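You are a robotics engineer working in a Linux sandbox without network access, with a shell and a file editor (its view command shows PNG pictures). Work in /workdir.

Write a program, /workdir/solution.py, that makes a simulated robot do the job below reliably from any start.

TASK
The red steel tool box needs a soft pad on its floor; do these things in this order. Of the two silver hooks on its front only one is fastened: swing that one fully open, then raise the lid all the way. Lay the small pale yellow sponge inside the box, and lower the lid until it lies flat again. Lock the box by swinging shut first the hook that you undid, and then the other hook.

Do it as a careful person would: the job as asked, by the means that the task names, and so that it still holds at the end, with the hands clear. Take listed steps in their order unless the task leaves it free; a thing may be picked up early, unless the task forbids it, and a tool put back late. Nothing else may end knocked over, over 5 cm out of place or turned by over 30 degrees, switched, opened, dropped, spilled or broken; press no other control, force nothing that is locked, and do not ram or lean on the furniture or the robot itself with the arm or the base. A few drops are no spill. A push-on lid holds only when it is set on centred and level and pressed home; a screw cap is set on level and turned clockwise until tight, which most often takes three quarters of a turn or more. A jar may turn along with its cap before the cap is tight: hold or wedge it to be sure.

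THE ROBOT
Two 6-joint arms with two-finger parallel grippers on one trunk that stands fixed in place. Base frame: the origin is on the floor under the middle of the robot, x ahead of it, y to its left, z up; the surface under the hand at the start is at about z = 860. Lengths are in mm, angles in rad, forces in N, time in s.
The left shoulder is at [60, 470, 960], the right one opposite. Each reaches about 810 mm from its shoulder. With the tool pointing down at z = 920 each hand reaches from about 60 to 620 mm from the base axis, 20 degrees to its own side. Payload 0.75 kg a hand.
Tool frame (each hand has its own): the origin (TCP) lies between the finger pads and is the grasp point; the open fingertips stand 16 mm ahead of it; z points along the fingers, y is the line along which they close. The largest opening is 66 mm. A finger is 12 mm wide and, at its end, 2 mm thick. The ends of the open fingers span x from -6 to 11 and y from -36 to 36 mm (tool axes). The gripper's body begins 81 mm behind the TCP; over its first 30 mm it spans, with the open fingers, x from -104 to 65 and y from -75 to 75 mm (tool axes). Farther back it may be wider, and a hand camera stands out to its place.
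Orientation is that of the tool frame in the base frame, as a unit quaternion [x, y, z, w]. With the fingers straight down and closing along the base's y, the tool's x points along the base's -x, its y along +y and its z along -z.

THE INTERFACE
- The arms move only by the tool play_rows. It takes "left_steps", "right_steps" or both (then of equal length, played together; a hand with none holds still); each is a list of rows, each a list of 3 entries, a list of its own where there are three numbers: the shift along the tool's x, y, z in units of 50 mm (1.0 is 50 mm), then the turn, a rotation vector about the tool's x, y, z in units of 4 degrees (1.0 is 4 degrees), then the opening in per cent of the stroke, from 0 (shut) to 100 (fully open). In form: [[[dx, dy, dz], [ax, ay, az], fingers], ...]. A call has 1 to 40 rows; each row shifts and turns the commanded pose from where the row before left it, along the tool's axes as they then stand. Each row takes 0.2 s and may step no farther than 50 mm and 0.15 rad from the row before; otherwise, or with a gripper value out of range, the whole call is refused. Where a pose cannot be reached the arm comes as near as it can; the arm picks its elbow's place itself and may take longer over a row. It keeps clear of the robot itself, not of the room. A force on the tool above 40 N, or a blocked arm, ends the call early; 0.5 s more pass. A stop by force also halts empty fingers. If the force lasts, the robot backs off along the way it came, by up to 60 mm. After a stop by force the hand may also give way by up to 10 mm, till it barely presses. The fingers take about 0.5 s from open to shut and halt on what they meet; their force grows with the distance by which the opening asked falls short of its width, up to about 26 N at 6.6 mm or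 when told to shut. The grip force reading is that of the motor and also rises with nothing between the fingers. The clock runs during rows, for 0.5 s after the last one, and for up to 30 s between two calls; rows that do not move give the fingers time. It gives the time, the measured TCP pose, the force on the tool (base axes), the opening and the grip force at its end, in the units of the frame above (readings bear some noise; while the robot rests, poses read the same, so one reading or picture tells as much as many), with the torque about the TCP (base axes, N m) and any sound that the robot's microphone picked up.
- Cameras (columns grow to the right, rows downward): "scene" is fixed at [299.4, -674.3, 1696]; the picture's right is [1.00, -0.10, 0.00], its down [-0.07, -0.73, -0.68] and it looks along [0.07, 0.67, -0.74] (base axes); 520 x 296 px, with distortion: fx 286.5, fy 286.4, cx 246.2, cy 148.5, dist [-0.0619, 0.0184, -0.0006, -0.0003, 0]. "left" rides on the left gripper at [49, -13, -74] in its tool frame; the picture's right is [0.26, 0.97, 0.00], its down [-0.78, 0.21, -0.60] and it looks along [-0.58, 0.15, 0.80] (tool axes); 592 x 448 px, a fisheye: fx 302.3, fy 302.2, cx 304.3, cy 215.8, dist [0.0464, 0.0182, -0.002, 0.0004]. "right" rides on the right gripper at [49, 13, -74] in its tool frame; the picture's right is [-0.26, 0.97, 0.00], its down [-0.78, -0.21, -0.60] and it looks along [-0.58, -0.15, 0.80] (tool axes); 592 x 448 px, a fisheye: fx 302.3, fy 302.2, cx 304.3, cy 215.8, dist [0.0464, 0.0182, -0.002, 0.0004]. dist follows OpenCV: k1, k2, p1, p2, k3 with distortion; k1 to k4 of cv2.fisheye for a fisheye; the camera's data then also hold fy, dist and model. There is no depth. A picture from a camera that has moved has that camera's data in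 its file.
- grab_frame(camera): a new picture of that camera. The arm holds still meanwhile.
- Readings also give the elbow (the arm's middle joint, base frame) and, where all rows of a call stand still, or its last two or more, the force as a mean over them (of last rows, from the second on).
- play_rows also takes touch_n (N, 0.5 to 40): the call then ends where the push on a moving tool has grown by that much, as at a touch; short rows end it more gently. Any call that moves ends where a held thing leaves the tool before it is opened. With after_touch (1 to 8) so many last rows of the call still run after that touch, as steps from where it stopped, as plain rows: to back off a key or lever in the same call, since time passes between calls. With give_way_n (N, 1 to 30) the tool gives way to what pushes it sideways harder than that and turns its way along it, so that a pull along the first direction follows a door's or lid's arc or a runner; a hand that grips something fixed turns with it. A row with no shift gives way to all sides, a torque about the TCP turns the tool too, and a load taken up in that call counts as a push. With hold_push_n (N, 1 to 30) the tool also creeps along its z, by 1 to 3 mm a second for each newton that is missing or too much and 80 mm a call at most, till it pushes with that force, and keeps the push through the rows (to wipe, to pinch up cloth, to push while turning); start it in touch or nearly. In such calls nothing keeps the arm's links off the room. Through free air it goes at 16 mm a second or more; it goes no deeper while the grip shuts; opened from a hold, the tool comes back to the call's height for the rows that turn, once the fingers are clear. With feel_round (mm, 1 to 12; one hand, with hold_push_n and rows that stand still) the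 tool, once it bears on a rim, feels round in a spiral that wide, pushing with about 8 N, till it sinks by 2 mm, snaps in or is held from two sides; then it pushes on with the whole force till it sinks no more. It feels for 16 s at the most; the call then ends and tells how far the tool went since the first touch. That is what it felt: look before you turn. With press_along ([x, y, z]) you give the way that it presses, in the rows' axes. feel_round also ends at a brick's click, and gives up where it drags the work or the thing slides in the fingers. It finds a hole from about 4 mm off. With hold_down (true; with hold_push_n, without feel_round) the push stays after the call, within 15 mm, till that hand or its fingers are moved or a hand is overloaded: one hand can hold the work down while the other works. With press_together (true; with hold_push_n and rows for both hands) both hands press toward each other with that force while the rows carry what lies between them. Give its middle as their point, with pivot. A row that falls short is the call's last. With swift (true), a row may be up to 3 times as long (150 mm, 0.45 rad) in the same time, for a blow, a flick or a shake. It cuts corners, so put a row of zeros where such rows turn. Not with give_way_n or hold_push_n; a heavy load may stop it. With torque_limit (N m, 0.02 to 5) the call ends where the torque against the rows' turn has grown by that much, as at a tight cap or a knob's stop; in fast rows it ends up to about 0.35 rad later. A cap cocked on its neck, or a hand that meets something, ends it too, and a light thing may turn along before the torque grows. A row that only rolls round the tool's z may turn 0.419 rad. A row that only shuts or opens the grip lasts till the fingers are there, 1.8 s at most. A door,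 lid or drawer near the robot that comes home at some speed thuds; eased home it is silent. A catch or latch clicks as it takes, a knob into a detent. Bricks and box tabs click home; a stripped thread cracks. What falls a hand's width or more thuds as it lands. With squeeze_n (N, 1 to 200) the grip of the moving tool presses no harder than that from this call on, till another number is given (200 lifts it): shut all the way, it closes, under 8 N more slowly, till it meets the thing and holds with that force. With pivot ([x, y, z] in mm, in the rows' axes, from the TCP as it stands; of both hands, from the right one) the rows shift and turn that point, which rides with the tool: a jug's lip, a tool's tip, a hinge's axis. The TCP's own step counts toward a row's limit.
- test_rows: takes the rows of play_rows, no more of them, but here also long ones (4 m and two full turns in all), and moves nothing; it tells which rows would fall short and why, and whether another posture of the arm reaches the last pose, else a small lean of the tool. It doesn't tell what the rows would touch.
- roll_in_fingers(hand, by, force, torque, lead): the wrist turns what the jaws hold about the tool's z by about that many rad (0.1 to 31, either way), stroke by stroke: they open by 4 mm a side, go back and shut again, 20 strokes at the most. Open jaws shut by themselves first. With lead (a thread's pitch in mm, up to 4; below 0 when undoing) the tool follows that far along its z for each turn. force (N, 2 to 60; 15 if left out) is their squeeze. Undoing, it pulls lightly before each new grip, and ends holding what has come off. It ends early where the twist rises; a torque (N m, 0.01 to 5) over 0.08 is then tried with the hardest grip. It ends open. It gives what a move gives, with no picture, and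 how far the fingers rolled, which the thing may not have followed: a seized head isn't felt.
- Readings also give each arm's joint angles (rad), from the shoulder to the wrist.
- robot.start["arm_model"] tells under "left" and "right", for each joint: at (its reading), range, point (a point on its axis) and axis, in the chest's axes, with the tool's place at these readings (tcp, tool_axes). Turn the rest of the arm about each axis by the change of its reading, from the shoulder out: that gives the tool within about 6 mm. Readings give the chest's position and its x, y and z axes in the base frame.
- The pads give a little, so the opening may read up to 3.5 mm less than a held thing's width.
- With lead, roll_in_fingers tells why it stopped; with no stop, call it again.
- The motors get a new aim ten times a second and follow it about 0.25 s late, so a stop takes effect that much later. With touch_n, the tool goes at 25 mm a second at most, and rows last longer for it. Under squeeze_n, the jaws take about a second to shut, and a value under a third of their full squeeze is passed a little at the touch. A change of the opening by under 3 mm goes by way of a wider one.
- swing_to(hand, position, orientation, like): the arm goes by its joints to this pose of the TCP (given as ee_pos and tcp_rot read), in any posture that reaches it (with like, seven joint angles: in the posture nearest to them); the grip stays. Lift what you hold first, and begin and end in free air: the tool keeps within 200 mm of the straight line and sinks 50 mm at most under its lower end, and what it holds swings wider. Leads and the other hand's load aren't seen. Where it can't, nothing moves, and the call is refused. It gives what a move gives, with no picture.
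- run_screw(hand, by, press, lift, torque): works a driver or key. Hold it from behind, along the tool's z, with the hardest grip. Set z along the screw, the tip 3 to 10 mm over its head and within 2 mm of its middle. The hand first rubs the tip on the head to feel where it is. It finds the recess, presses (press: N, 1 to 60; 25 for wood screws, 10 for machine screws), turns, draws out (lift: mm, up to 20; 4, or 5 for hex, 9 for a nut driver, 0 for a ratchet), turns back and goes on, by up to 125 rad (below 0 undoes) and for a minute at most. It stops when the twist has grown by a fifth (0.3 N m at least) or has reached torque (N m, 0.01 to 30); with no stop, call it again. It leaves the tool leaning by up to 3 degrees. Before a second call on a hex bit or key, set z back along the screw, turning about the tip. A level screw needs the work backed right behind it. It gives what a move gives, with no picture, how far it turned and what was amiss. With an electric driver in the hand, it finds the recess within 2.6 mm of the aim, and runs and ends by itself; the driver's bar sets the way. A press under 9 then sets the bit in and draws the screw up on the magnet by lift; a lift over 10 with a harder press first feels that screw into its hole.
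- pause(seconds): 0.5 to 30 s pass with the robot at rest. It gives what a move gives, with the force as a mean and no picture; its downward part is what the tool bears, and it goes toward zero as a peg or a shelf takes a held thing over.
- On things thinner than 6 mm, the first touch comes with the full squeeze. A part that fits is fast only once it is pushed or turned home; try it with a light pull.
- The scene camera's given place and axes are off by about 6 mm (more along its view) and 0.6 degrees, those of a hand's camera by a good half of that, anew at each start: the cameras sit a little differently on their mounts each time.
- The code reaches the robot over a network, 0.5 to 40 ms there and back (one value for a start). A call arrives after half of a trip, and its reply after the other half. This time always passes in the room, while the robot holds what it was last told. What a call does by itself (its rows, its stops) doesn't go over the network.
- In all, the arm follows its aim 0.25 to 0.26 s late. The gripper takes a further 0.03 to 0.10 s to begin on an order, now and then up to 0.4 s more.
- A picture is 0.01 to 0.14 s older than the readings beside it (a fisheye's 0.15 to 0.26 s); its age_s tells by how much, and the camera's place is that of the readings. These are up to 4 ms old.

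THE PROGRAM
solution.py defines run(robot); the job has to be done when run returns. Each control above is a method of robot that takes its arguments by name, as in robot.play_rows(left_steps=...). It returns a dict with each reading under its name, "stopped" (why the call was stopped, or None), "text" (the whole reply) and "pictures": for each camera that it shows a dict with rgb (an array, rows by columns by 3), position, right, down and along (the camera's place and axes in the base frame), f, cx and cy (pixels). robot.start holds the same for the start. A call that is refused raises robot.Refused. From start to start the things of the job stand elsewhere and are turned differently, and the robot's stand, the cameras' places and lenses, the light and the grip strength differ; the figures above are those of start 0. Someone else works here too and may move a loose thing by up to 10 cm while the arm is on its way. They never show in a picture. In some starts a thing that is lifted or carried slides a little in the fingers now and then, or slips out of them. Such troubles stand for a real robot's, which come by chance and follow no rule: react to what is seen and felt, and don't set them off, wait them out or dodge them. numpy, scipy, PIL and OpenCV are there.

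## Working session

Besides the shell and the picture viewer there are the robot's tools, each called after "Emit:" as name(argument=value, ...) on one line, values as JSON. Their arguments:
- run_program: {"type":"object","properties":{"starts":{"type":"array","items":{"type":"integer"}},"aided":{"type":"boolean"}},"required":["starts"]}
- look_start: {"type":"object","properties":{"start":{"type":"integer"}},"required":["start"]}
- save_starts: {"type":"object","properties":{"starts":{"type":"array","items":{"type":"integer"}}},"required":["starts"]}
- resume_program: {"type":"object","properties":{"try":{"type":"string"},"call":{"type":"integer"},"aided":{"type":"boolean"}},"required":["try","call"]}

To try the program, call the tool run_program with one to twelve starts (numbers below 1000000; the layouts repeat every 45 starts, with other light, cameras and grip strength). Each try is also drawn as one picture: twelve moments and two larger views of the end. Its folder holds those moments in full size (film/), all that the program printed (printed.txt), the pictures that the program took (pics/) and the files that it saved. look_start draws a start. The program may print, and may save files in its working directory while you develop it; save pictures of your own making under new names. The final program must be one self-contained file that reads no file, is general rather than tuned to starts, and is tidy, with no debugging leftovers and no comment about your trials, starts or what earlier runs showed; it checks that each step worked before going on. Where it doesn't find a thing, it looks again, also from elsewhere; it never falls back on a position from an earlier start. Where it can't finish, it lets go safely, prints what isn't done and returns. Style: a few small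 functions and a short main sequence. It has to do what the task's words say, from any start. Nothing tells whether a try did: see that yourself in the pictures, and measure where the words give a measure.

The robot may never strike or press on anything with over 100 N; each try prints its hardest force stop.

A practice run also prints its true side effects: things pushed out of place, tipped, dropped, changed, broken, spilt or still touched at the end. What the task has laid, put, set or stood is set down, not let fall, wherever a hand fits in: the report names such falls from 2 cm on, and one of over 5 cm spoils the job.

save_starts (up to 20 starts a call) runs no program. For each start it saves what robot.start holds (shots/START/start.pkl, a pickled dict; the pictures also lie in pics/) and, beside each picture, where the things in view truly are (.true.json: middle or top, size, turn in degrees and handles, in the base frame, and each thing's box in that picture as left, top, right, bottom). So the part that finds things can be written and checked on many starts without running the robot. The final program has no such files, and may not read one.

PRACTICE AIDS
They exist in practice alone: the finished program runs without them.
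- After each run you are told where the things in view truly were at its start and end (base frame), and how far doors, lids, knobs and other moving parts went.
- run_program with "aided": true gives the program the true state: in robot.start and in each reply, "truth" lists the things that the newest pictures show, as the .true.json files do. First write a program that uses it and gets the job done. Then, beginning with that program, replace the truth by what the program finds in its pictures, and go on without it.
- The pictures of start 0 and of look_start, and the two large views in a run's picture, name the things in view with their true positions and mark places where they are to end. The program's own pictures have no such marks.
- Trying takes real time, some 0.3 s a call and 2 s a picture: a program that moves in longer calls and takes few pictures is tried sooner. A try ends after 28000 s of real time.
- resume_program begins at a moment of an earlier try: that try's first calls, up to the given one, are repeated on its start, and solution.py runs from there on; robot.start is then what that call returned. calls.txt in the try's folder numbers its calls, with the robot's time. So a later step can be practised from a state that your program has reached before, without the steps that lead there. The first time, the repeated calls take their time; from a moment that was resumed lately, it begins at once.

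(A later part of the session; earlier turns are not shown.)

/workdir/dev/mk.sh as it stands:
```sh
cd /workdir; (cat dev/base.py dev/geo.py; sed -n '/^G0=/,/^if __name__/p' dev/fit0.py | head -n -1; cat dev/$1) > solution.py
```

```bash
cd /workdir && cat solution.py | sed -n 800,1170p
```

```text
    total = (hooks + effort[0] / 2)[:, None] + (lid + effort[0] / 2) + effort
    i, j = np.unravel_index(total.argmin(), total.shape)
    return max(hooks[i], lid[j]), stations[i], stations[j]


# ---------------------------------------------------------------- the job

class Job:
    """The two arms, what is known of the box and the sponge, and the steps of the work."""

    def __init__(self, robot):
        self.robot, self.arms = robot, {1: Arm(robot, "left"), -1: Arm(robot, "right")}
        self.scene_camera = self.box = self.sponge = self.fastened = None
        self.home = self.edge = self.track = self.stations = None
        self.station, self.busy = 0, list(self.arms.values())
        self.touched_box = self.touched_sponge = self.had_setback = False

    # ------------------------------------------------------------ seeing

    def scene_view(self):
        return View(self.robot.grab_frame(camera="scene")["pictures"]["scene"], self.scene_camera)

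    def follow_box(self):
        """Note where the scene camera shows the box now, unless an arm hides it."""
        view = self.scene_view()
        seen, agree = fit_box(view, self.box, self.box.pose, (10, 10, 0.5, 0.1, 0.1, 3), (12, 8, 5, 3, 3))
        if agree.sum() > 70:
            self.box.pose = on_table(*flat(seen))

    def look(self, arm, doubt, must_see=True):
        """Learn from a hand's picture where that hand is; the doubt scales how far off it may be."""
        view, spread, reaches = arm.view(), doubt * np.repeat([3, 0.5], 3), (70, 40, 20, 10, 5, 3, 3)
        fits = [fit_box(view, self.box, arm.pose, spread, reaches[n:]) for n in ((2, 3, 0) if doubt > 1 else (2, 3))]
        seen, agree = max(fits, key=lambda fit: fit[1].sum())
        hand = self.box.pose @ inv(seen) @ arm.pose
        if agree.sum() >= max(30, len(agree) / 2) and norm((hand - arm.pose)[:3, 3]) < 55:
            arm.learn(hand)
            view.camera = arm.pose @ arm.mount
        elif must_see or len(agree) > 70:
            raise Trouble(f"the {arm.name} camera does not show the box where it was expected")
        return view

    def lookouts(self):
        """Each arm in turn, in the pose from which its camera overlooks the table."""
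        for arm in self.arms.values():
            if arm.rest is not arm.lookout:
                self.travel(self.take(arm.side), arm.lookout)
            yield arm

    def outline_box(self, scene, lids, yaws):
        """A rough pose of the box, and its lid's angle; the hands look too if the scene camera's view is poor."""
        matches = []
        for view in itertools.chain([scene], (arm.view() for arm in self.lookouts())):
            matches += [(*find_box(view, lid, yaws), lid) for lid in lids]
            place, fill, lid = max(matches, key=lambda match: match[1])
            if fill > 0.9:
                break
        if fill < 0.5:
            raise Trouble("the box was not found")
        return on_table(*flat(place)), lid

    def survey(self):
        """Find the box and its lid anew with all three cameras, and the sponge if they show it."""
        self.park()
        scene, first = self.scene_view(), not self.touched_box
        lids, yaws = ([0], (0, 60, 120)) if first else ([0, LID_OPEN], [flat(self.box.pose)[2]])
        box = Box(*self.outline_box(scene, lids, yaws), [None, None] if first else self.box.hooks)
        spread = (15, 15, 6, 0.6, 0.6, 5) if first else (15, 15, 1, 0.1, 0.1, 5)
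        seen, agree = fit_box(scene, box, box.pose, spread, (25, 15, 8, 5, 3, 3))
        if agree.sum() < 70:
            raise Trouble("the box was not seen clearly")
        self.box, box.pose = box, on_table(*flat(seen))
        self.scene_camera = scene.camera = box.pose @ inv(seen) @ scene.camera
        hand_views = [self.look(arm, 5, must_see=first) for arm in self.lookouts()]
        turned = Box(box.pose @ turn("z", 180), 0, box.hooks)
        if first and front_evidence(hand_views, turned) > front_evidence(hand_views, box):
            self.box = turned
        self.sponge = find_sponge([scene, *hand_views])
        return [scene, *hand_views]

    def views_from_above(self):
        """Look down on the table from one place after another."""
        for side, twist in itertools.product((-1, 1), (-25, -75)):
            arm = self.take(side)
            self.travel(arm, links(side, np.array([-60 * side, 5, 48, 0, 120, twist * side]))[2])
            yield arm.view()

    def seek_sponge(self):
        """Look for the sponge if its place is not known."""
        views = self.views_from_above()
        while self.sponge is None:
            view = next(views, None)
            if view is None:
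                raise Trouble("the sponge was not found")
            self.sponge = find_sponge([view])

    def measure_hook(self, view, index):
        self.box.hooks[index] = hook_angle(view, self.box, index)
        if self.box.hooks[index] is None:
            raise Trouble("a hook could not be made out")
        return self.box.hooks[index]

    # ------------------------------------------------------------ getting there

    def travel(self, arm, goal):
        arm.travel(goal, TABLE + (355 if self.box and self.box.lid else 255))

    def park(self, but=None):
        for arm in [arm for arm in self.busy if arm is not but]:
            self.travel(arm, arm.rest)
            arm.grip(STROKE)
            self.busy.remove(arm)

    def take(self, side):
        """The arm on that side; the other one goes out of the way."""
        self.park(but=self.arms[side])
        self.busy = [self.arms[side]]
        return self.arms[side]

    def choose(self, plan, motion=np.eye(4)):
        """The arm and the path that suit a plan best, where the box may make a motion on the way."""
        strain, side, path = easiest(self.box.pose @ motion, plan)
        if strain > STRAIN_LIMIT:
            raise Trouble("no arm can reach the work")
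        return self.take(side), path

    def approach(self, plan, motion=np.eye(4)):
        """Bring a hand to the first pose of a plan, and look at the box from there."""
        (arm, path), planned = self.choose(plan, motion), self.box.pose
        self.travel(arm, planned @ path[0])
        self.follow_box()
        if norm((self.box.pose - planned)[:3, 3]) > 25:
            raise Trouble("the box has been moved")
        return arm, path, self.look(arm, 3)

    def home_in(self, arm, target, tolerance):
        """Move to a pose in the box's frame, and look and correct until the hand is there."""
        for _ in range(3):
            arm.move(self.box.pose @ target, 6)
            self.look(arm, 1, must_see=False)
            if norm((self.box.pose @ target - arm.pose)[:3, 3]) < tolerance:
                break
        self.touched_box = True

    # ------------------------------------------------------------ handling

    def pinch(self, arm, path, opening, tolerance):
        """Go on from the path's first pose and take hold of the handle or the pin."""
        arm.grip(opening)
        self.home_in(arm, path[1] @ shift(0, 0, -28), tolerance)
        arm.move(self.box.pose @ path[1], 5)
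        width = arm.grip(0)
        if not 2.5 < width < 15:
            raise Trouble("the fingers shut on nothing that they should hold")

    def carry(self, arm, poses, steps, resting=False):
        """Take what is held through the poses. If the way stays blocked, take it back, unless it rests on the table."""
        held, way, at = arm.width, np.concatenate([[arm.pose], poses]), 0
        for _ in range(3):
            with suppress(Trouble):
                arm.move(poses[at:], np.broadcast_to(steps, len(poses))[at:])
            if arm.width < held / 2:
                raise Trouble("the fingers lost their hold")
            gaps = norm((way - arm.pose)[:, :3, 3], axis=1)
            if gaps[-1] < 18:
                return
            at = gaps[:-1].argmin()
        if not resting:
            arm.move(way[at::-1])
        raise Trouble("the way was blocked")

    def sweep(self, arm, path):
        """Go along the box's front pose by pose, making up for the drift toward it or away from it."""
        drift = 0
        for target in path:
            arm.move(self.box.pose @ shift(0, -drift, 0) @ target, 4)
            drift = np.clip(drift + 0.7 * (inv(self.box.pose) @ arm.pose - target)[1, 3], -4, 4)

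    def withdraw(self, arm, opening, target):
        """Open the fingers that far, rocking the hand if they stick, and draw back to the target."""
        for rock in (10, -20):
            if arm.grip(opening) < opening - 8:
                arm.move(arm.pose @ turn("y", rock), 4)
        arm.move(target)
        arm.grip(STROKE)

    # ------------------------------------------------------------ moving the box

    def plan_track(self):
        """Choose the box's way past the sponge, and where on it the box has to stand for the hooks and for the lid."""
        hook_plans, options = [hook_plan(index, goal) for index in (0, 1) for goal in (0, HOOK_OPEN)], []
        for swivel in (0, 12, 24):
            track = clear_track(self.home, self.sponge, self.edge, swivel)
            options.append((*choose_stations(track, hook_plans, self.sponge), track))
            if options[-1][0] < 1:
                break
        strain, *self.stations, self.track = min(options, key=lambda option: option[0])
        if self.station < 2:  # the box is not past the sponge yet
            self.station = 0

    def mind_sponge(self, goal):
        """Plan another track if the sponge has been put where the box would run into it."""
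        sponge = find_sponge([self.scene_view(), *(arm.view() for arm in self.arms.values() if arm not in self.busy)])
        if sponge is not None:
            gaps = clearance(np.array([self.box.pose, *between(self.box.pose, goal, 20, 5)]), sponge)
            if gaps.min() < min(30, gaps[0] - 10):
                self.sponge = sponge
                self.plan_track()
                raise Trouble("the sponge lies in the box's way")

    def slide(self, goal):
        """Slide the box by its handle; gripped beside its middle, it turns on the way."""
        for attempt in range(4):
            x, y, yaw = flat(inv(self.box.pose) @ on_table(*goal))
            if np.hypot(x, y) < 18:
                return
            if attempt == 3 or self.box.lid:
                raise Trouble("the box cannot be slid to where it should stand")
            offset = np.clip(np.radians(yaw) * BOX_GYRATION ** 2 * y / (x ** 2 + y ** 2 + 50 ** 2), -30, 30)
            motion = shift(x, y, 0) @ turn("z", np.degrees(offset * y / BOX_GYRATION ** 2))
            arm, path, _ = self.approach(slide_plan(offset), np.array([np.eye(4)] * 2 + [motion] * 2))
            if not self.touched_sponge:
                self.mind_sponge(self.box.pose @ motion)
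            self.pinch(arm, path, 40, 4)
            self.box.pose = on_table(*goal[:2], flat(self.box.pose @ motion)[2])
            end = self.box.pose @ path[1]
            self.carry(arm, np.array([shift(8 * unit((end - arm.pose)[:3, 3])) @ end, end]), 10, resting=True)
            self.withdraw(arm, 40, self.box.pose @ path[-1])
            self.follow_box()

    def go_to(self, station):
        """Slide the box along its track, corner by corner."""
        corners = [corner for corner in (1, 2) if (corner - self.station) * (corner - station) < 0]
        for stop in sorted([*corners, station], key=lambda stop: abs(stop - self.station)):
            self.slide(point_on(self.track, stop))
            self.station = stop

    def make_room(self, sponge):
        """If no arm can fetch the sponge from the table, slide the box to a better place for that."""
        strain = easiest(self.box.pose, sponge_plan(inv(self.box.pose) @ sponge))[0]
        if strain > STRAIN_LIMIT and clearance(self.box.pose, sponge) > 0:
            self.plan_track()
            self.swing_lid(0)
            self.swing_lid(LID_OPEN)

    # ------------------------------------------------------------ the steps

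    def prepare(self):
        views = self.survey()
        self.home, self.edge = flat(self.box.pose), table_edge(views, self.box)
        self.seek_sponge()
        self.plan_track()

    def unhook(self):
        if self.fastened is None:
            self.go_to(self.stations[0])
            _, _, view = self.approach(hook_plan(0, HOOK_OPEN))
            self.fastened = int(self.measure_hook(view, 0) > HOOK_OPEN / 3)
        self.swing_hook(self.fastened, HOOK_OPEN)

    def swing_hook(self, index, goal):
        self.go_to(self.stations[0])
        for attempt in range(3):
            arm, path, _ = self.approach(hook_plan(index, goal, attempt))
            arm.grip(0)
            self.home_in(arm, path[1] @ shift(0, 0, -14), 3)
            self.box.hooks[index] = None
            self.sweep(arm, path[1:-1])
            self.withdraw(arm, 0, self.box.pose @ np.array([path[-3], path[-1]]))
            self.follow_box()
            if abs(self.measure_hook(self.look(arm, 2), index) - goal) < 2 + attempt:
                self.box.hooks[index] = goal
                return
        raise Trouble("the hook did not swing all the way")

    def swing_lid(self, goal):
        if self.box.lid == goal:
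            return
        if goal == LID_OPEN:
            self.go_to(self.stations[1])
        arm, path, _ = self.approach(lid_plan(self.box.lid, goal))
        self.pinch(arm, path, 26, 1.5)
        arc = np.array([*path[2:-1], shift(0, 0, 0 if goal else -3) @ path[-2]])
        self.carry(arm, self.box.pose @ arc, [8] * (len(arc) - 3) + [2 if goal else 1] * 3)
        self.box.lid = goal
        self.withdraw(arm, 26, self.box.pose @ path[-1])
        self.follow_box()
        self.look(arm, 3)

    def hover_over_sponge(self):
        """Bring a hand over the sponge; gives the arm and its path, fitted to where the sponge is seen from there."""
        for _ in range(4):
            self.seek_sponge()
            planned = on_table(*flat(self.sponge))
            self.make_room(planned)
            arm, path = self.choose(sponge_plan(inv(self.box.pose) @ planned))
            path = self.box.pose @ path
            self.travel(arm, path[0])
            self.sponge = find_sponge([arm.view()])
            if self.sponge is None:
                raise Trouble("the sponge is not where it was")
            arm.learn(shift(0, 0, TABLE - self.sponge[2, 3]) @ arm.pose)  # its size tells how high the hand is
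            x, y, yaw = flat(inv(planned) @ self.sponge)
            yaw = (yaw + 90) % 180 - 90
            if np.hypot(x, y) < 20 and abs(yaw) < 15:
                path[:3] = planned @ shift(x, y, 0) @ turn("z", yaw) @ inv(planned) @ path[:3]
                return arm, path
        raise Trouble("the sponge could not be pinned down")

    def lay_sponge(self):
        self.swing_lid(LID_OPEN)
        try:
            arm, path = self.hover_over_sponge()
        except Trouble:
            if self.touched_sponge and any(yellow_area(view, self.box) > 1200 for view in self.views_from_above()):
                print("The sponge slipped into the box and lies out of the fingers' reach there.")
                return
            raise
        self.touched_sponge = True
        arm.move(path[:2], 6)
        width = arm.grip(0, 5)
        if not 8 < width < 55:
            raise Trouble("the fingers missed the sponge")
        self.carry(arm, path[2:8], 10)
        self.withdraw(arm, STROKE, path[8])
        area = yellow_area(arm.view(), self.box)
        arm.move(path[9:])
        if area < 1200:
            raise Trouble("the sponge is not seen in the box")

    # ------------------------------------------------------------ setbacks

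    def recover(self):
        """Let go, draw back and find everything anew."""
        for arm in self.busy:
            if arm.opening < STROKE or arm.pose[2, 3] < TABLE + 200:
                self.withdraw(arm, np.clip(2.5 * arm.width, arm.opening, STROKE), arm.pose @ shift(0, 0, -45))
        if self.touched_box:
            self.survey()
        else:
            self.prepare()
        self.had_setback = False

    def persist(self, step):
        """Do a named step, trying again after a setback; tells whether it got done."""
        name, action = step
        for _ in range(4):
            try:
                if self.had_setback:
                    self.recover()
                action()
                return True
            except (Trouble, self.robot.Refused) as trouble:
                print(f"Setback, trying to {name}: {trouble}")
                self.had_setback = True
        return False


def run(robot):
    job = Job(robot)
    work = [("find the box and the sponge", job.prepare),
            ("open the fastened hook", job.unhook),
            ("raise the lid", lambda: job.swing_lid(LID_OPEN)),
            ("lay the sponge in the box", job.lay_sponge),
            ("lower the lid", lambda: job.swing_lid(0)),
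            ("shut the hook that was undone", lambda: job.swing_hook(job.fastened, 0)),
            ("shut the other hook", lambda: job.swing_hook(1 - job.fastened, 0))]
    clearing_up = [("put the box back", lambda: job.go_to(0)), ("draw the hands back", job.park)]
    not_done = [*itertools.dropwhile(job.persist, work), *itertools.filterfalse(job.persist, clearing_up)]
    print("Not done: " + "; ".join(name for name, _ in not_done) if not_done else "Done.")
```

View /tmp/sp.png

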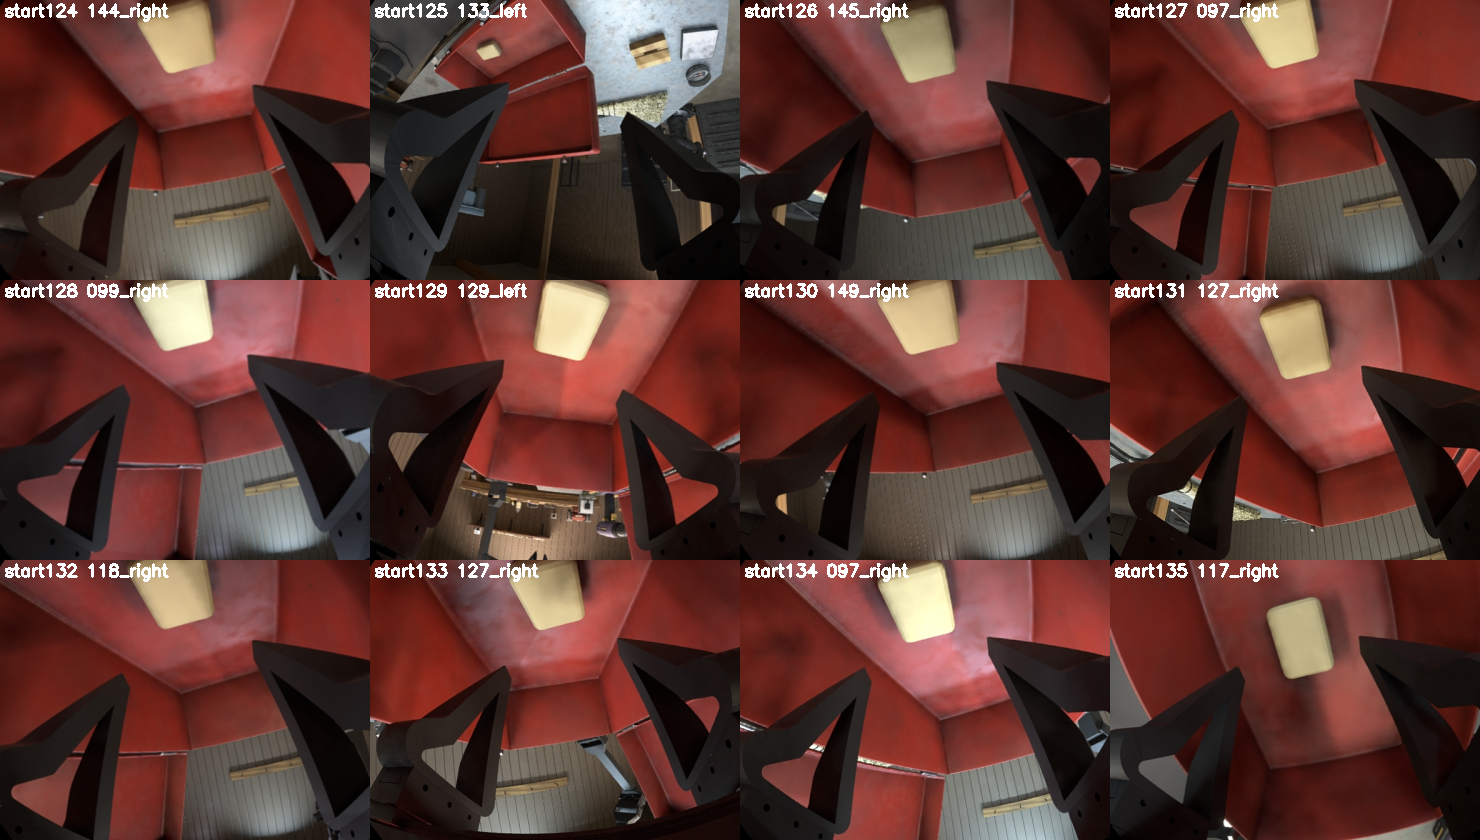

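```bash
cd /workdir && ls runs/034_start129 && cat runs/034_start129/printed.txt && cut -c1-200 runs/034_start129/calls.txt | sed -n '140,310p' | awk '{print}' | cut -c1-110 | head -180
```

```text
calls.txt
film
film.png
pics
printed.txt
solution.py
Setback, trying to shut the hook that was undone: the hook did not swing all the way
Done.
140 355.6 s play_rows
141 357.9 s play_rows
142 360.3 s play_rows
143 362.6 s play_rows
144 364.9 s play_rows
145 367.2 s play_rows
146 369.5 s play_rows
147 371.8 s play_rows
148 375.8 s play_rows
149 377.7 s play_rows
150 377.7 s grab_frame
151 377.7 s grab_frame
152 384.9 s play_rows
153 384.9 s grab_frame
154 385.0 s grab_frame
155 386.9 s play_rows
156 390.6 s play_rows
157 390.7 s grab_frame
158 392.8 s play_rows
159 392.8 s grab_frame
160 394.7 s play_rows
161 394.7 s grab_frame
162 397.2 s play_rows
163 399.3 s play_rows
164 401.9 s play_rows
165 404.2 s play_rows
166 406.5 s play_rows
167 408.8 s play_rows
168 411.1 s play_rows
169 413.4 s play_rows
170 415.8 s play_rows
171 418.1 s play_rows
172 421.8 s play_rows
173 423.3 s play_rows
174 423.3 s grab_frame
175 423.4 s grab_frame
176 430.6 s play_rows
177 430.6 s grab_frame
178 430.7 s grab_frame
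179 432.4 s play_rows
180 436.1 s play_rows
181 436.1 s grab_frame
182 438.0 s play_rows
183 438.0 s grab_frame
184 439.9 s play_rows
185 439.9 s grab_frame
186 442.3 s play_rows
187 444.5 s play_rows
188 447.0 s play_rows
189 449.3 s play_rows
190 451.6 s play_rows
191 454.1 s play_rows
192 456.6 s play_rows
193 459.1 s play_rows
194 461.7 s play_rows
195 464.2 s play_rows
196 468.1 s play_rows
197 469.6 s play_rows
198 469.6 s grab_frame
199 469.8 s grab_frame
200 477.2 s play_rows
201 477.2 s grab_frame
202 477.4 s grab_frame
203 484.1 s play_rows
204 484.1 s grab_frame
205 491.2 s play_rows
206 499.1 s play_rows
207 499.1 s grab_frame
208 499.2 s grab_frame
209 501.1 s play_rows
210 504.8 s play_rows
211 504.8 s grab_frame
212 506.8 s play_rows
213 506.8 s grab_frame
214 508.7 s play_rows
215 508.7 s grab_frame
216 511.4 s play_rows
217 513.6 s play_rows
218 515.9 s play_rows
219 518.2 s play_rows
220 520.5 s play_rows
221 522.8 s play_rows
222 525.1 s play_rows
223 527.5 s play_rows
224 529.8 s play_rows
225 532.1 s play_rows
226 536.0 s play_rows
227 537.5 s play_rows
228 537.5 s grab_frame
229 537.6 s grab_frame
230 546.9 s play_rows
231 546.9 s grab_frame
232 547.0 s grab_frame
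233 548.8 s play_rows
234 552.5 s play_rows
235 552.5 s grab_frame
236 554.5 s play_rows
237 554.5 s grab_frame
238 556.3 s play_rows
239 556.3 s grab_frame
240 558.8 s play_rows
241 560.8 s play_rows
242 563.1 s play_rows
243 565.6 s play_rows
244 567.9 s play_rows
245 570.2 s play_rows
246 572.5 s play_rows
247 574.8 s play_rows
248 577.2 s play_rows
249 579.5 s play_rows
250 583.4 s play_rows
251 584.9 s play_rows
252 584.9 s grab_frame
253 585.0 s grab_frame
254 594.3 s play_rows
255 595.6 s play_rows
256 595.6 s grab_frame
257 595.7 s grab_frame
258 597.4 s play_rows
259 602.0 s play_rows
260 602.0 s grab_frame
261 603.9 s play_rows
262 603.9 s grab_frame
263 605.8 s play_rows
264 605.8 s grab_frame
265 608.7 s play_rows
266 610.0 s play_rows
267 613.5 s play_rows
268 615.2 s play_rows
269 618.4 s play_rows
270 619.7 s play_rows
271 619.7 s grab_frame
272 623.9 s play_rows
273 623.9 s grab_frame
274 624.0 s grab_frame
275 625.7 s play_rows
276 630.0 s play_rows
277 630.0 s grab_frame
278 632.1 s play_rows
279 632.1 s grab_frame
280 634.0 s play_rows
281 634.0 s grab_frame
282 636.9 s play_rows
283 638.2 s play_rows
284 643.8 s play_rows
285 645.1 s play_rows
286 648.2 s play_rows
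287 649.7 s play_rows
288 649.7 s grab_frame
289 658.3 s play_rows
290 658.3 s grab_frame
291 658.4 s grab_frame
292 660.0 s play_rows
293 664.3 s play_rows
294 664.3 s grab_frame
295 666.3 s play_rows
296 666.3 s grab_frame
297 668.1 s play_rows
298 668.1 s grab_frame
299 671.0 s play_rows
300 672.3 s play_rows
301 675.9 s play_rows
302 677.2 s play_rows
303 680.3 s play_rows
304 681.6 s play_rows
305 681.6 s grab_frame
306 688.2 s play_rows
```

```bash
cd /workdir && cat dev/v.py && cat mk.sh && cat dev/dbg.py && ls runs/034_start129/pics | grep png | tr '\n' ' '
```

```text
import sys; sys.argv=['x']
exec(open('/workdir/dev/lk.py').read())
def sc(run,n,k=2,crop=None):
    d=glob.glob(f'/workdir/runs/{run}*')[0]
    L=pickle.load(open(f'{d}/scene{n:03d}.pkl','rb'))
    im=cv2.resize(L['pic']['rgb'][...,::-1],None,fx=k,fy=k,interpolation=cv2.INTER_CUBIC)
    if crop: im=im[int(crop[1]*k):int(crop[3]*k),int(crop[0]*k):int(crop[2]*k)]
    return im,L
# mk.sh [v|q|final]: v = verbose debug, q = debug without per-look lines, final = clean
cd /workdir
if [ "$1" = final ]; then cat src/*.py | grep -v '#DBG$' > solution.py
else (cat src/*.py dev/dbg.py; [ "$1" = v ] && echo VERBOSE=True || echo VERBOSE=False) > solution.py; fi
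python3 -c "import ast;ast.parse(open('solution.py').read())"; wc -l solution.py


import pickle, time
import builtins
def print(*a):
    with open('log.txt', 'a') as f: builtins.print(*[round(float(x), 2) if isinstance(x, float) else x for x in a], file=f)
np.set_printoptions(suppress=True, linewidth=200, legacy='1.25')
LOOKS = []
def dbg_start(job):
    robot = job.robot
    class Spy:
        start = robot.start; Refused = robot.Refused
        def __getattr__(s, k):
            def call(**kw):
                r = getattr(robot, k)(**kw); Spy.last = r
                if k == 'play_rows':
                    h = 'left' if 'left_steps' in kw else 'right'
                    CALLS.append((r['clock'], h, len(kw[h + '_steps']), r[h + '_ft_force'], r[h + '_gripper_width'], r[h + '_ee_pos']))
                    if r.get('sound') or 'thud' in r['text'] or 'click' in r['text']: print('   sound', r['clock'], r.get('sound') or [l for l in r['text'].split('\n') if 'thud' in l or 'click' in l])
                    if 'short' in r['text']: print('   SHORT', r['clock'], [l[:200] for l in r['text'].split('\n') if 'short' in l])
                    if r['stopped']: print('   STOP', r['clock'], r['stopped'], r[h + '_ft_force'])
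                    if norm(r[h + '_ft_force']) > 28: print('   F', r['clock'], r[h + '_ft_force'])
                return r
            return call
    job.robot = Spy()
    for a in job.arms.values(): a.robot = job.robot
CALLS = []
def dbg_look(job, arm, view, seen, agree):
    r = job.robot.last; tr = {t['name']: t for t in r.get('truth', [])} if hasattr(job.robot, 'last') else {}
    d = inv(job.box.pose) @ seen; tcp = (inv(seen) @ arm.pose)[:3, 3] - (inv(job.box.pose) @ arm.pose)[:3, 3]
    n = len(LOOKS)
    LOOKS.append(dict(name=arm.name, camera=view.camera, fingers=[(FINGER.index(s), T) for s, T in view.fingers], prior=job.box.pose, seen=seen, lid=job.box.lid, hooks=list(job.box.hooks), mount=arm.mount, pose=arm.pose, pic=view.picture, truth=tr, agree=agree))
    with open(f'look{n:03d}.pkl', 'wb') as f: pickle.dump(LOOKS[-1], f)
    if VERBOSE: print(f'  look{n}', arm.name[0], f'{agree.sum()}/{len(agree)}', tcp.round(1), spin_of(d).round(1), *[f"{k.split()[0] if 'latch' in k else 'lid'}={t['now']}" for k, t in tr.items() if 'tool box' in k and 'now' in t])

FOLLOWS = []
def dbg_follow(arm, start, want):
    FOLLOWS.append(dict(side=arm.side, start=start, want=want, heading=arm.heading.copy(), aim=joints_for(arm.side, arm.aim)[0], got=arm.joints, clock=CALLS[-1][0], rows=CALLS[-1][2], force=CALLS[-1][3], errors=arm.errors))
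    with open('follows.pkl', 'wb') as f: pickle.dump(FOLLOWS, f)
SCENES = []
def dbg_scene(job, view, seen, agree):
    tr = {t['name']: t for t in job.robot.last.get('truth', [])}
    SCENES.append(0)
    with open(f'scene{len(SCENES):03d}.pkl', 'wb') as f: pickle.dump(dict(camera=view.camera, fingers=[], prior=job.box.pose, seen=seen, lid=job.box.lid, hooks=list(job.box.hooks), pic=view.picture, truth=tr, agree=agree), f)
    if VERBOSE: print(f'  scene{len(SCENES)} {agree.sum()}/{len(agree)}', flat(inv(job.box.pose) @ seen).round(1), (flat(seen)[:2] - tr['tool box']['centre'][:2]).round(1) if 'tool box' in tr else '')
SW = []
def dbg_lid(job, arm):
    r = job.robot.grab_frame(camera=arm.name)
    print('   held lid', *[t['now'] for t in r.get('truth', []) if t['name'] == 'tool box lid'])
000_left.png 000_right.png 000_scene.png 007_scene.png 008_left.png 011_right.png 016_scene.png 017_left.png 018_scene.png 019_right.png 023_left.png 032_scene.png 034_scene.png 035_left.png 036_scene.png 037_right.png 041_left.png 050_scene.png 053_scene.png 054_left.png 055_scene.png 056_right.png 059_left.png 068_scene.png 071_scene.png 072_left.png 074_scene.png 075_left.png 078_left.png 080_left.png 096_scene.png 097_left.png 099_scene.png 100_left.png 103_left.png 105_left.png 116_scene.png 117_left.png 120_left.png 129_left.png 134_scene.png 135_left.png 138_left.png 140_left.png 151_scene.png 152_left.png 154_scene.png 155_left.png 158_left.png 160_left.png 162_left.png 177_scene.png 178_left.png 180_scene.png 181_left.png 184_left.png 186_left.png 188_left.png 202_scene.png 203_left.png 205_scene.png 206_left.png 209_left.png 211_left.png 213_left.png 227_scene.png 228_left.png 230_scene.png 231_left.png 233_right.png 236_scene.png 237_left.png 240_left.png 242_left.png 244_left.png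 258_scene.png 259_left.png 261_scene.png 262_left.png 265_left.png 267_left.png 269_left.png 283_scene.png 284_left.png 287_scene.png 288_left.png 291_left.png 293_left.png 295_left.png 302_scene.png 304_scene.png 305_left.png 308_left.png 310_left.png 312_left.png 319_scene.png 321_scene.png 322_left.png 325_left.png 327_left.png 329_left.png 336_scene.png 
```

```bash
cd /workdir && python3 - <<'E'
import cv2,numpy as np
d='runs/034_start129/pics/'
names=['155_left','162_left','178_left','203_left','228_left','259_left','269_left','284_left']
ims=[]
for n in names:
    im=cv2.imread(d+n+'.png'); cv2.putText(im,n,(5,20),0,0.7,(255,255,255),2); ims.append(im)
S=np.vstack([np.hstack(ims[:3]),np.hstack(ims[3:6]),np.hstack(ims[6:]+[ims[0]*0])])
cv2.imwrite('/tmp/a.png',S)
E
```

```text
(no output)
```

View /tmp/a.png

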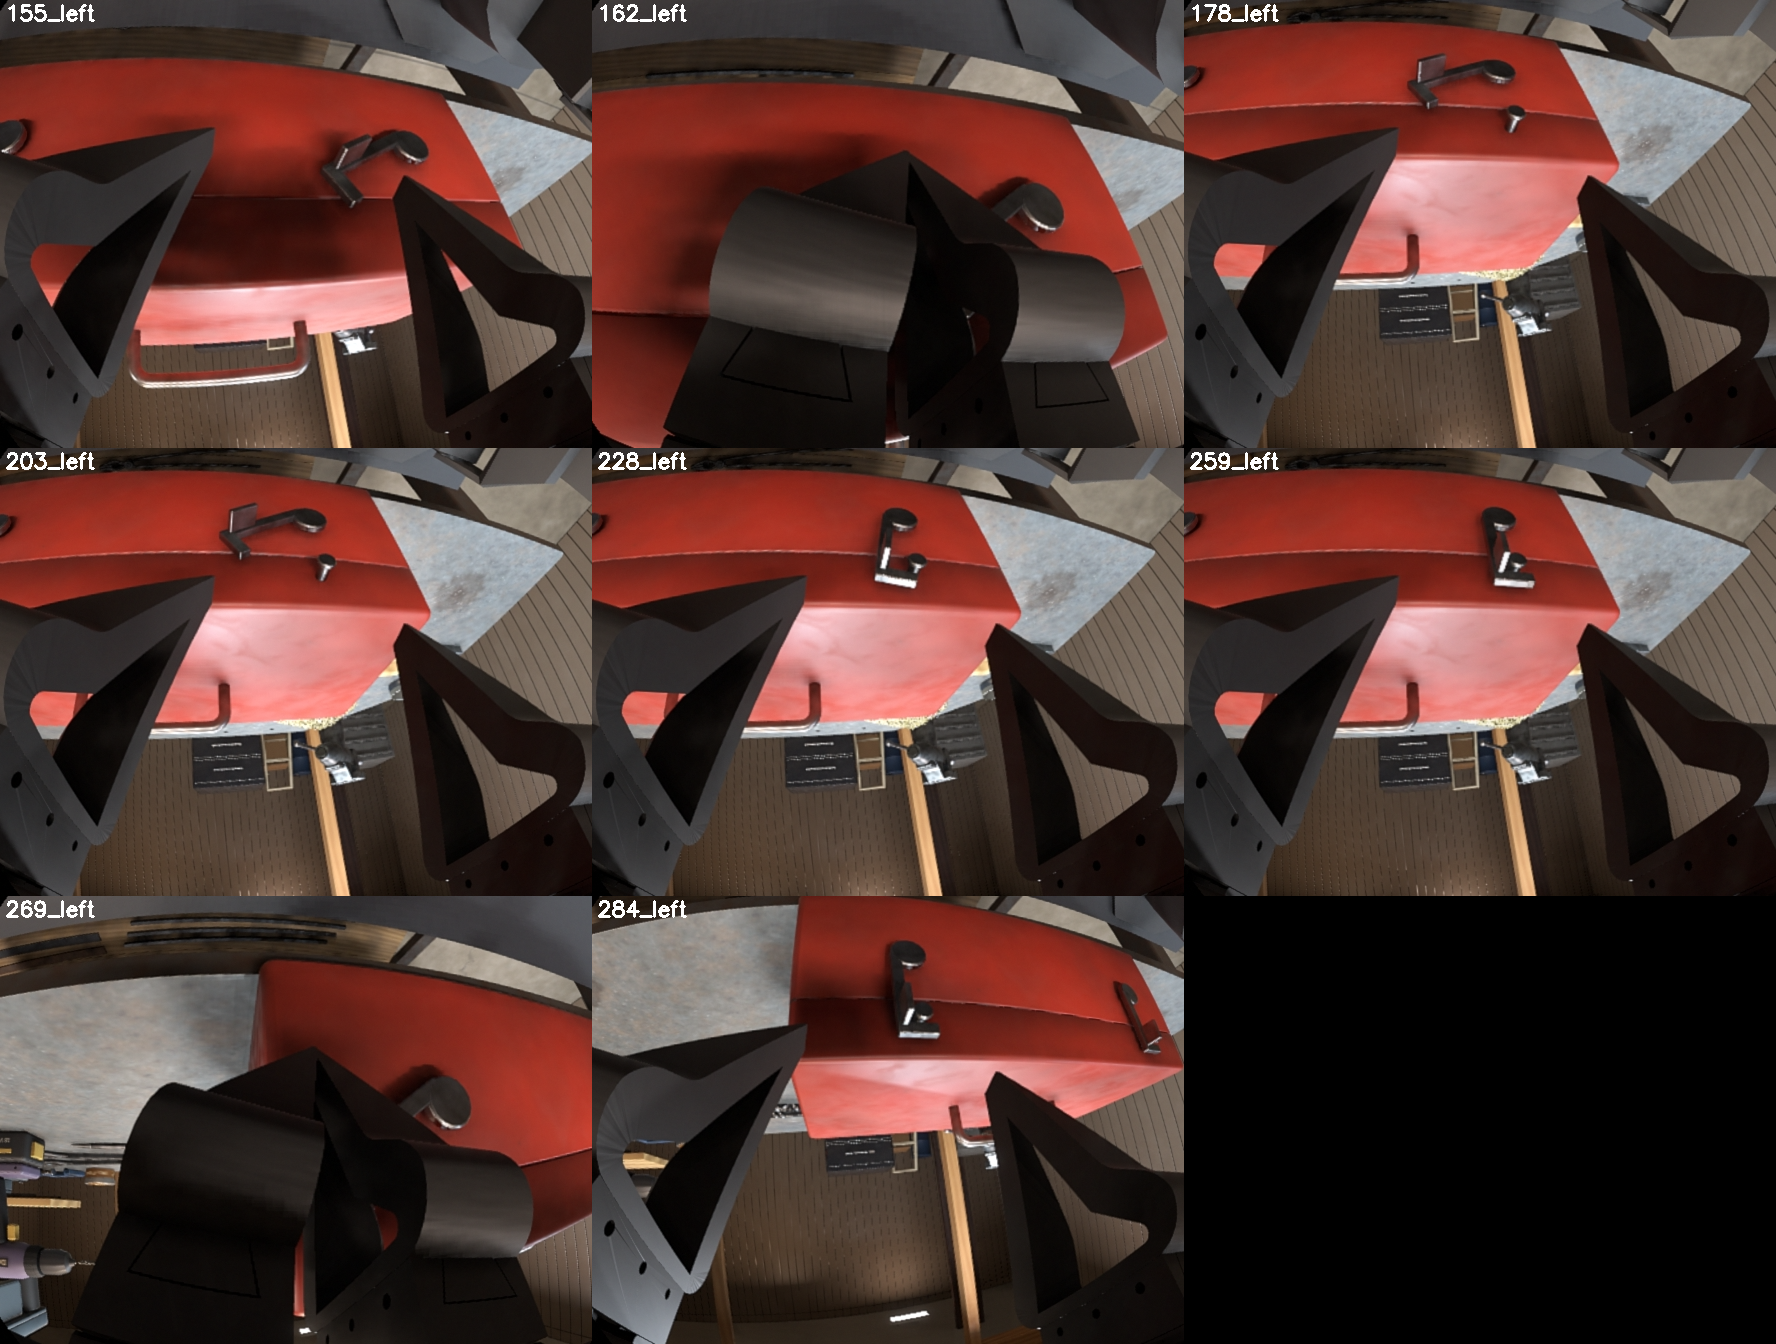

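```bash
cd /workdir && bash mk.sh v && grep -n "DBG" src/*.py | cut -c1-220
```

```text
1247 solution.py
src/3_vision.py:210:    print('sponge', max([m[1] for m in matches[1:]], default=0), [(flat(m[0]).round(), round(m[0][2,3]-TABLE)) for m in matches[1:] if m[1] == max(k[1] for k in matches[1:])]) #DBG
src/3_vision.py:273:    print('edge',[(int(x),round(float(v),2)) for x,v in zip(xs[2:-2],strengths) if v>0.1][::2]) #DBG
src/4_arm.py:138:        start = self.joints #DBG
src/4_arm.py:145:        dbg_follow(self, start, joints) #DBG
src/6_job.py:22:        dbg_scene(self, view, seen, agree) #DBG
src/6_job.py:31:        dbg_look(self, arm, view, seen, agree) #DBG
src/6_job.py:53:            print('outline', round(fill, 2), lid) #DBG
src/6_job.py:68:        print('survey', flat(seen).round(1), agree.mean().round(2)) #DBG
src/6_job.py:75:        if first: print('front', front_evidence(hand_views, box), front_evidence(hand_views, turned)) #DBG
src/6_job.py:99:        print('hook', index, self.box.hooks[index]) #DBG
src/6_job.py:124:        print('plan', side, round(strain, 2), joints_for(side, self.box.pose @ motion @ path)[1].max().round(), path[1, :3, 2].round(2), path[-2, :3, 2].round(2)) #DBG
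src/6_job.py:143:            print('   off', ((inv(self.box.pose) @ arm.pose)[:3, 3] - target[:3, 3]).round(1)) #DBG
src/6_job.py:156:        print('pinch', width, ((inv(self.box.pose) @ arm.pose)[:3, 3] - path[1, :3, 3]).round(1)) #DBG
src/6_job.py:166:            print('carried', arm.width, (arm.pose - poses[-1])[:3, 3].round(1)) #DBG
src/6_job.py:183:            SW.append(round((inv(self.box.pose) @ arm.pose - target)[1, 3], 1)) #DBG
src/6_job.py:184:        print('sweep', *SW); SW.clear() #DBG
src/6_job.py:190:                print('stuck', arm.width) #DBG
src/6_job.py:206:        print('track', self.edge, self.track.round().tolist(), round(strain, 2), self.stations) #DBG
src/6_job.py:215:            print('mind', gaps[0].round(), gaps.min().round(), (sponge - self.sponge)[:2, 3].round()) #DBG
src/6_job.py:235:            before = self.box.pose #DBG
src/6_job.py:241:            print('slid', np.round([x, y, yaw]), 'offset', round(offset), 'got', flat(inv(before) @ self.box.pose).round(1)) #DBG
src/6_job.py:254:            print('make room', strain) #DBG
src/6_job.py:282:            print('pushed', ((inv(self.box.pose) @ arm.pose)[:3, 3] - path[-2, :3, 3]).round(1)) #DBG
src/6_job.py:319:            print('hover', np.round([x, y, yaw, self.sponge[2, 3] - TABLE])) #DBG
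src/6_job.py:337:        print('width', width) #DBG
src/6_job.py:344:        print('laid', area) #DBG
src/6_job.py:368:                print('==', name) #DBG
src/6_job.py:379:    dbg_start(job) #DBG
```

Emit:
run_program(starts=[129,125], aided=true)

```text
start 129: the program ran to its end; ended at 511 s after 210 calls; force stops 0; side effects: none; picture: runs/035_start129/film.png
truly, at the start (base frame, mm): left tool box latch middle [379.0, 232.0, 974.0], turned to 0.0 degrees (shut 0.0, open 60.0); tool box lid middle [486.0, 116.0, 1017.0], turned to -0.0 degrees (shut 0.0, open 105.0); waxing sponge middle [350.0, -70.0, 874.0]; tool box middle [488.0, 116.0, 922.0], turned -90.0 degrees; right tool box latch middle [377.0, -31.0, 955.0], turned to 60.0 degrees (shut 0.0, open 60.0); cordless drill middle [514.0, -329.0, 998.0], turned 82.0 degrees; drill chuck middle [528.0, -231.0, 1058.0], turned to 0.0 degrees (shut 0.0, open 360.0); ball-peen hammer middle [532.0, -598.0, 873.0], turned 86.0 degrees; drill battery middle [514.0, -324.0, 884.0], turned 82.0 degrees; soapstone stick middle [620.0, -540.0, 862.0], turned -75.0 degrees
truly, at the end (base frame, mm): left tool box latch middle [380.0, 234.0, 974.0], turned to 2.3 degrees (shut 0.0, open 60.0); tool box lid middle [488.0, 120.0, 1017.0], turned to -0.0 degrees (shut 0.0, open 105.0); tool box middle [490.0, 120.0, 922.0], turned -90.0 degrees; right tool box latch middle [381.0, -5.0, 974.0], turned to 0.0 degrees (shut 0.0, open 60.0)
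truly, parts that move: left tool box latch turns from 0 (shut) to 60 (open) degrees: 0 at the start, 0 to 60 on the way, 2.3 at the end; tool box lid turns from 0 (shut) to 105 (open) degrees: -0 at the start, -0 to 105 on the way, -0 at the end; right tool box latch turns from 0 (shut) to 60 (open) degrees: 60 at the start, -0 to 60 on the way, 0 at the end; drill chuck turns from 0 (shut) to 360 (open) degrees: 0 at the start, 0 to 0 on the way, 0 at the end; drill direction switch slides from -5 (shut) to 5 (open) mm: 5 at the start, 5 to 5 on the way, 5 at the end; drill trigger slides from 0 (shut) to 8 (open) mm: -0 at the start, -0 to -0 on the way, -0 at the end; drill battery release latch turns from 0 (shut) to 14 (open) degrees: -0 at the start, -0 to -0 on the way, -0 at the end

start 125: the program ran to its end; ended at 470 s after 165 calls; force stops 0; side effects: none; picture: runs/035_start125/film.png
truly, at the start (base frame, mm): left tool box latch middle [366.0, 189.0, 974.0], turned to 0.0 degrees (shut 0.0, open 60.0); tool box lid middle [476.0, 76.0, 1017.0], turned to -0.0 degrees (shut 0.0, open 105.0); waxing sponge middle [350.0, -270.0, 874.0]; tool box middle [478.0, 76.0, 922.0], turned -89.0 degrees; right tool box latch middle [372.0, -74.0, 955.0], turned to 60.0 degrees (shut 0.0, open 60.0); drill chuck middle [528.0, -431.0, 1058.0], turned to 0.0 degrees (shut 0.0, open 360.0); drill direction switch middle [509.0, -529.0, 1024.0], slid to 5.0 (shut -5.0, open 5.0); drill trigger middle [517.0, -507.0, 1015.0], slid to -0.0 (shut 0.0, open 8.0); cordless drill middle [514.0, -529.0, 998.0], turned 82.0 degrees; drill battery release latch middle [522.0, -468.0, 886.0], turned to -0.0 degrees (shut 0.0, open 14.0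); drill battery middle [514.0, -524.0, 884.0], turned 82.0 degrees; wooden vee block middle [515.0, 430.0, 876.0], turned -86.0 degrees; steel bench block middle [530.0, 570.0, 870.0], turned -97.0 degrees; centre punch middle [595.0, -385.0, 865.0], turned -102.0 degrees; ball-peen hammer middle [532.0, -798.0, 873.0], turned 86.0 degrees
truly, at the end (base frame, mm): left tool box latch middle [361.0, 184.0, 974.0], turned to 0.1 degrees (shut 0.0, open 60.0); tool box lid middle [471.0, 72.0, 1017.0], turned to -0.0 degrees (shut 0.0, open 105.0); tool box middle [473.0, 72.0, 922.0], turned -89.0 degrees; right tool box latch middle [367.0, -56.0, 974.0], turned to 0.0 degrees (shut 0.0, open 60.0)
truly, parts that move: left tool box latch turns from 0 (shut) to 60 (open) degrees: 0 at the start, 0 to 60 on the way, 0.1 at the end; tool box lid turns from 0 (shut) to 105 (open) degrees: -0 at the start, -0 to 105 on the way, -0 at the end; right tool box latch turns from 0 (shut) to 60 (open) degrees: 60 at the start, -0 to 60 on the way, 0 at the end; drill chuck turns from 0 (shut) to 360 (open) degrees: 0 at the start, 0 to 0 on the way, 0 at the end; drill direction switch slides from -5 (shut) to 5 (open) mm: 5 at the start, 5 to 5 on the way, 5 at the end; drill trigger slides from 0 (shut) to 8 (open) mm: -0 at the start, -0 to -0 on the way, -0 at the end; drill battery release latch turns from 0 (shut) to 14 (open) degrees: -0 at the start, -0 to -0 on the way, -0 at the end
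```

```bash
cd /workdir && cp bak/final_034.py solution.py && sed -n '/== open the fast/,/== raise/p;/== shut the hook that/,/== put the box/p' runs/035_start129/log.txt | cut -c1-170
```

```text
== open the fastened hook
plan 1 0.08 501.0 [ 0.17  0.63 -0.75] [ 0.17  0.63 -0.75]
  scene1 282/420 [0.2 0.  0. ] [11.  15.9]
  look2 l 170/170 [-2.5  4.1  2.9] [ 0.4 -0.3 -0.9] left=0.0 lid=-0.0 right=60.0
sponge 0.86 [(array([364., -57., -79.]), 1)]
mind 33.0 33.0 [-0. -6.]
  look3 l 89/89 [-1.4  0.8 -0.7] [ 0.1 -0.1 -0. ] left=0.0 lid=-0.0 right=60.0
   off [-1.9  0.8 -2.6]
pinch 7.2 [ 0.4  0.8 -1.9]
carried 7.3 [-3.1 -5.4 -2.5]
  scene2 271/412 [ 5.5 -2.8  0. ] [11.1 16.6]
slid [-85.  -1.   0.] offset 0 got [-79.7  -3.5   0. ]
plan 1 0.05 504.0 [ 0.17  0.49 -0.85] [ 0.17  0.49 -0.85]
  scene3 284/412 [ 0.1  0.1 -0.1] [11.2 16.5]
  look4 l 146/146 [0.9 1.4 0.3] [ 0.2 -0.2  0. ] left=0.0 lid=-0.0 right=60.0
sponge 0.89 [(array([363., -56.,  97.]), -1)]
mind 78.0 70.0 [-1. -6.]
  look5 l 92/92 [-0.6 -0.3  0.5] [-0.2  0.1  0.1] left=0.0 lid=-0.0 right=60.0
   off [-1.  -0.1 -0.6]
pinch 7.8 [-0.6  0.3 -1.6]
carried 7.5 [ 0.2  2.4 -0.9]
  scene4 245/341 [-3.3 -1.6  0.3] [10.8 15.4]
slid [  -4. -179.   -0.] offset 0 got [  -7.3 -180.5    0.3]
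plan 1 0.01 493.0 [ 0.17  0.17 -0.97] [ 0.17  0.17 -0.97]
  scene5 267/342 [-0.1  0.1 -0. ] [10.9 15.5]
  look6 l 136/136 [ 3.7 -1.9 -0.6] [-0.2 -0.1 -0.2] left=0.0 lid=-0.0 right=60.0
sponge 0.9 [(array([362., -56., 101.]), -1)]
mind 76.0 76.0 [-2. -6.]
  look7 l 104/104 [-0.4  0.4  0.3] [ 0.1  0.1 -0.2] left=0.0 lid=-0.0 right=60.0
   off [-1.   0.4  0.8]
pinch 7.1 [ 0.2  0.5 -1.5]
carried 7.1 [-0.6 -1.7 -1.6]
  scene6 239/319 [ 3.3  0.4 -0.6] [10.2 14.1]
slid [-78. -16.  -0.] offset 0 got [-74.5 -16.   -0.6]
plan 1 0.02 317.0 [-0.24  0.37 -0.9 ] [-0.24  0.37 -0.9 ]
  scene7 239/318 [-0.8  0.1  0.1] [10.3 14.9]
  look8 l 182/214 [-6.3  4.3 -1.9] [-1.1 -0.7  0.4] left=0.0 lid=-0.0 right=60.0
hook 0 -0.33
plan 1 0.02 317.0 [-0.24  0.37 -0.9 ] [-0.24  0.37 -0.9 ]
  scene8 231/300 [-0.  -0.1  0.1] [10.2 14.9]
  look9 l 183/189 [ 0.  -0.1 -0.1] [ 0. -0. -0.] left=0.0 lid=-0.0 right=60.0
  look10 l 88/99 [ 1.9 -0.3  2.1] [-0.5  0.  -0.4] left=0.0 lid=-0.0 right=60.0
   off [ 1.7 -1.   2. ]
sweep -0.6 0.2 0.0 -0.8 -0.3 0.2 1.2 -0.3 0.0 2.4
pushed [-2.4  2.4  4.1]
  scene9 232/321 [ 0.1 -0.1  0. ] [10.1 14.8]
  look11 l 178/211 [-2.3  0.9 -2.5] [ 0.6  0.  -0.1] left=60.0 lid=-0.0 right=60.0
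hook 0 59.41
== raise the lid
== shut the hook that was undone
plan 1 0.02 329.0 [-0.24  0.37 -0.9 ] [-0.24  0.37 -0.9 ]
  scene14 238/314 [-0.2 -0.9  0.1] [ 9.6 15.3]
  look20 l 149/166 [ 0.2 -0.1  0.2] [ 0.2  1.3 -0.1] left=60.0 lid=-0.0 right=60.0
  look21 l 91/94 [ 0.7  2.4 -0.5] [-0.  -0.4 -0.6] left=60.0 lid=-0.0 right=60.0
   off [ 3.1  1.1 -0.3]
  look22 l 91/91 [-0.5  0.5 -0.6] [ 0.1 -0.3 -0.1] left=60.0 lid=-0.0 right=60.0
   off [ 2.3 -0.7 -1.8]
  look23 l 91/91 [-0.2  0.3 -0.4] [ 0.  -0.1 -0.1] left=60.0 lid=-0.0 right=60.0
   off [ 2.5 -1.5 -1.6]
sweep -0.8 -0.5 -0.4 0.0 -0.9 -0.7 0.2 0.5 0.4 -0.6
pushed [ 2.7 -0.6 -0.3]
  scene15 245/316 [-1.7  1.4 -0.6] [10. 15.]
  look24 l 187/222 [ 1.5 -3.6  2. ] [-0.3  0.4  1.2] left=2.2 lid=-0.0 right=60.0
hook 0 1.87
== shut the other hook
plan 1 0.0 458.0 [-0.21  0.57 -0.79] [-0.21  0.57 -0.79]
  scene16 235/298 [0.  0.1 0.1] [10.1 15. ]
  look25 l 201/240 [-0.1  1.1  0.5] [ 0.5  0.1 -0.4] left=2.2 lid=-0.0 right=60.0
  look26 l 91/103 [-0.8  1.2 -1.4] [-0.5  0.3  0. ] left=2.2 lid=-0.0 right=60.0
   off [ 2.2 -0.  -1.3]
sweep -1.7 -0.3 0.9 0.3 0.1 0.2 0.4 -1.1 -0.5 -0.2
pushed [ 4.2 -0.2 -1.7]
  scene17 233/297 [ 0.1  0.  -0.2] [10.1 14.9]
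  look27 l 256/287 [ 1.1 -2.3 -0.4] [ 0.1 -0.4  0.3] left=2.2 lid=-0.0 right=0.0
hook 1 -0.28
== put the box back
```

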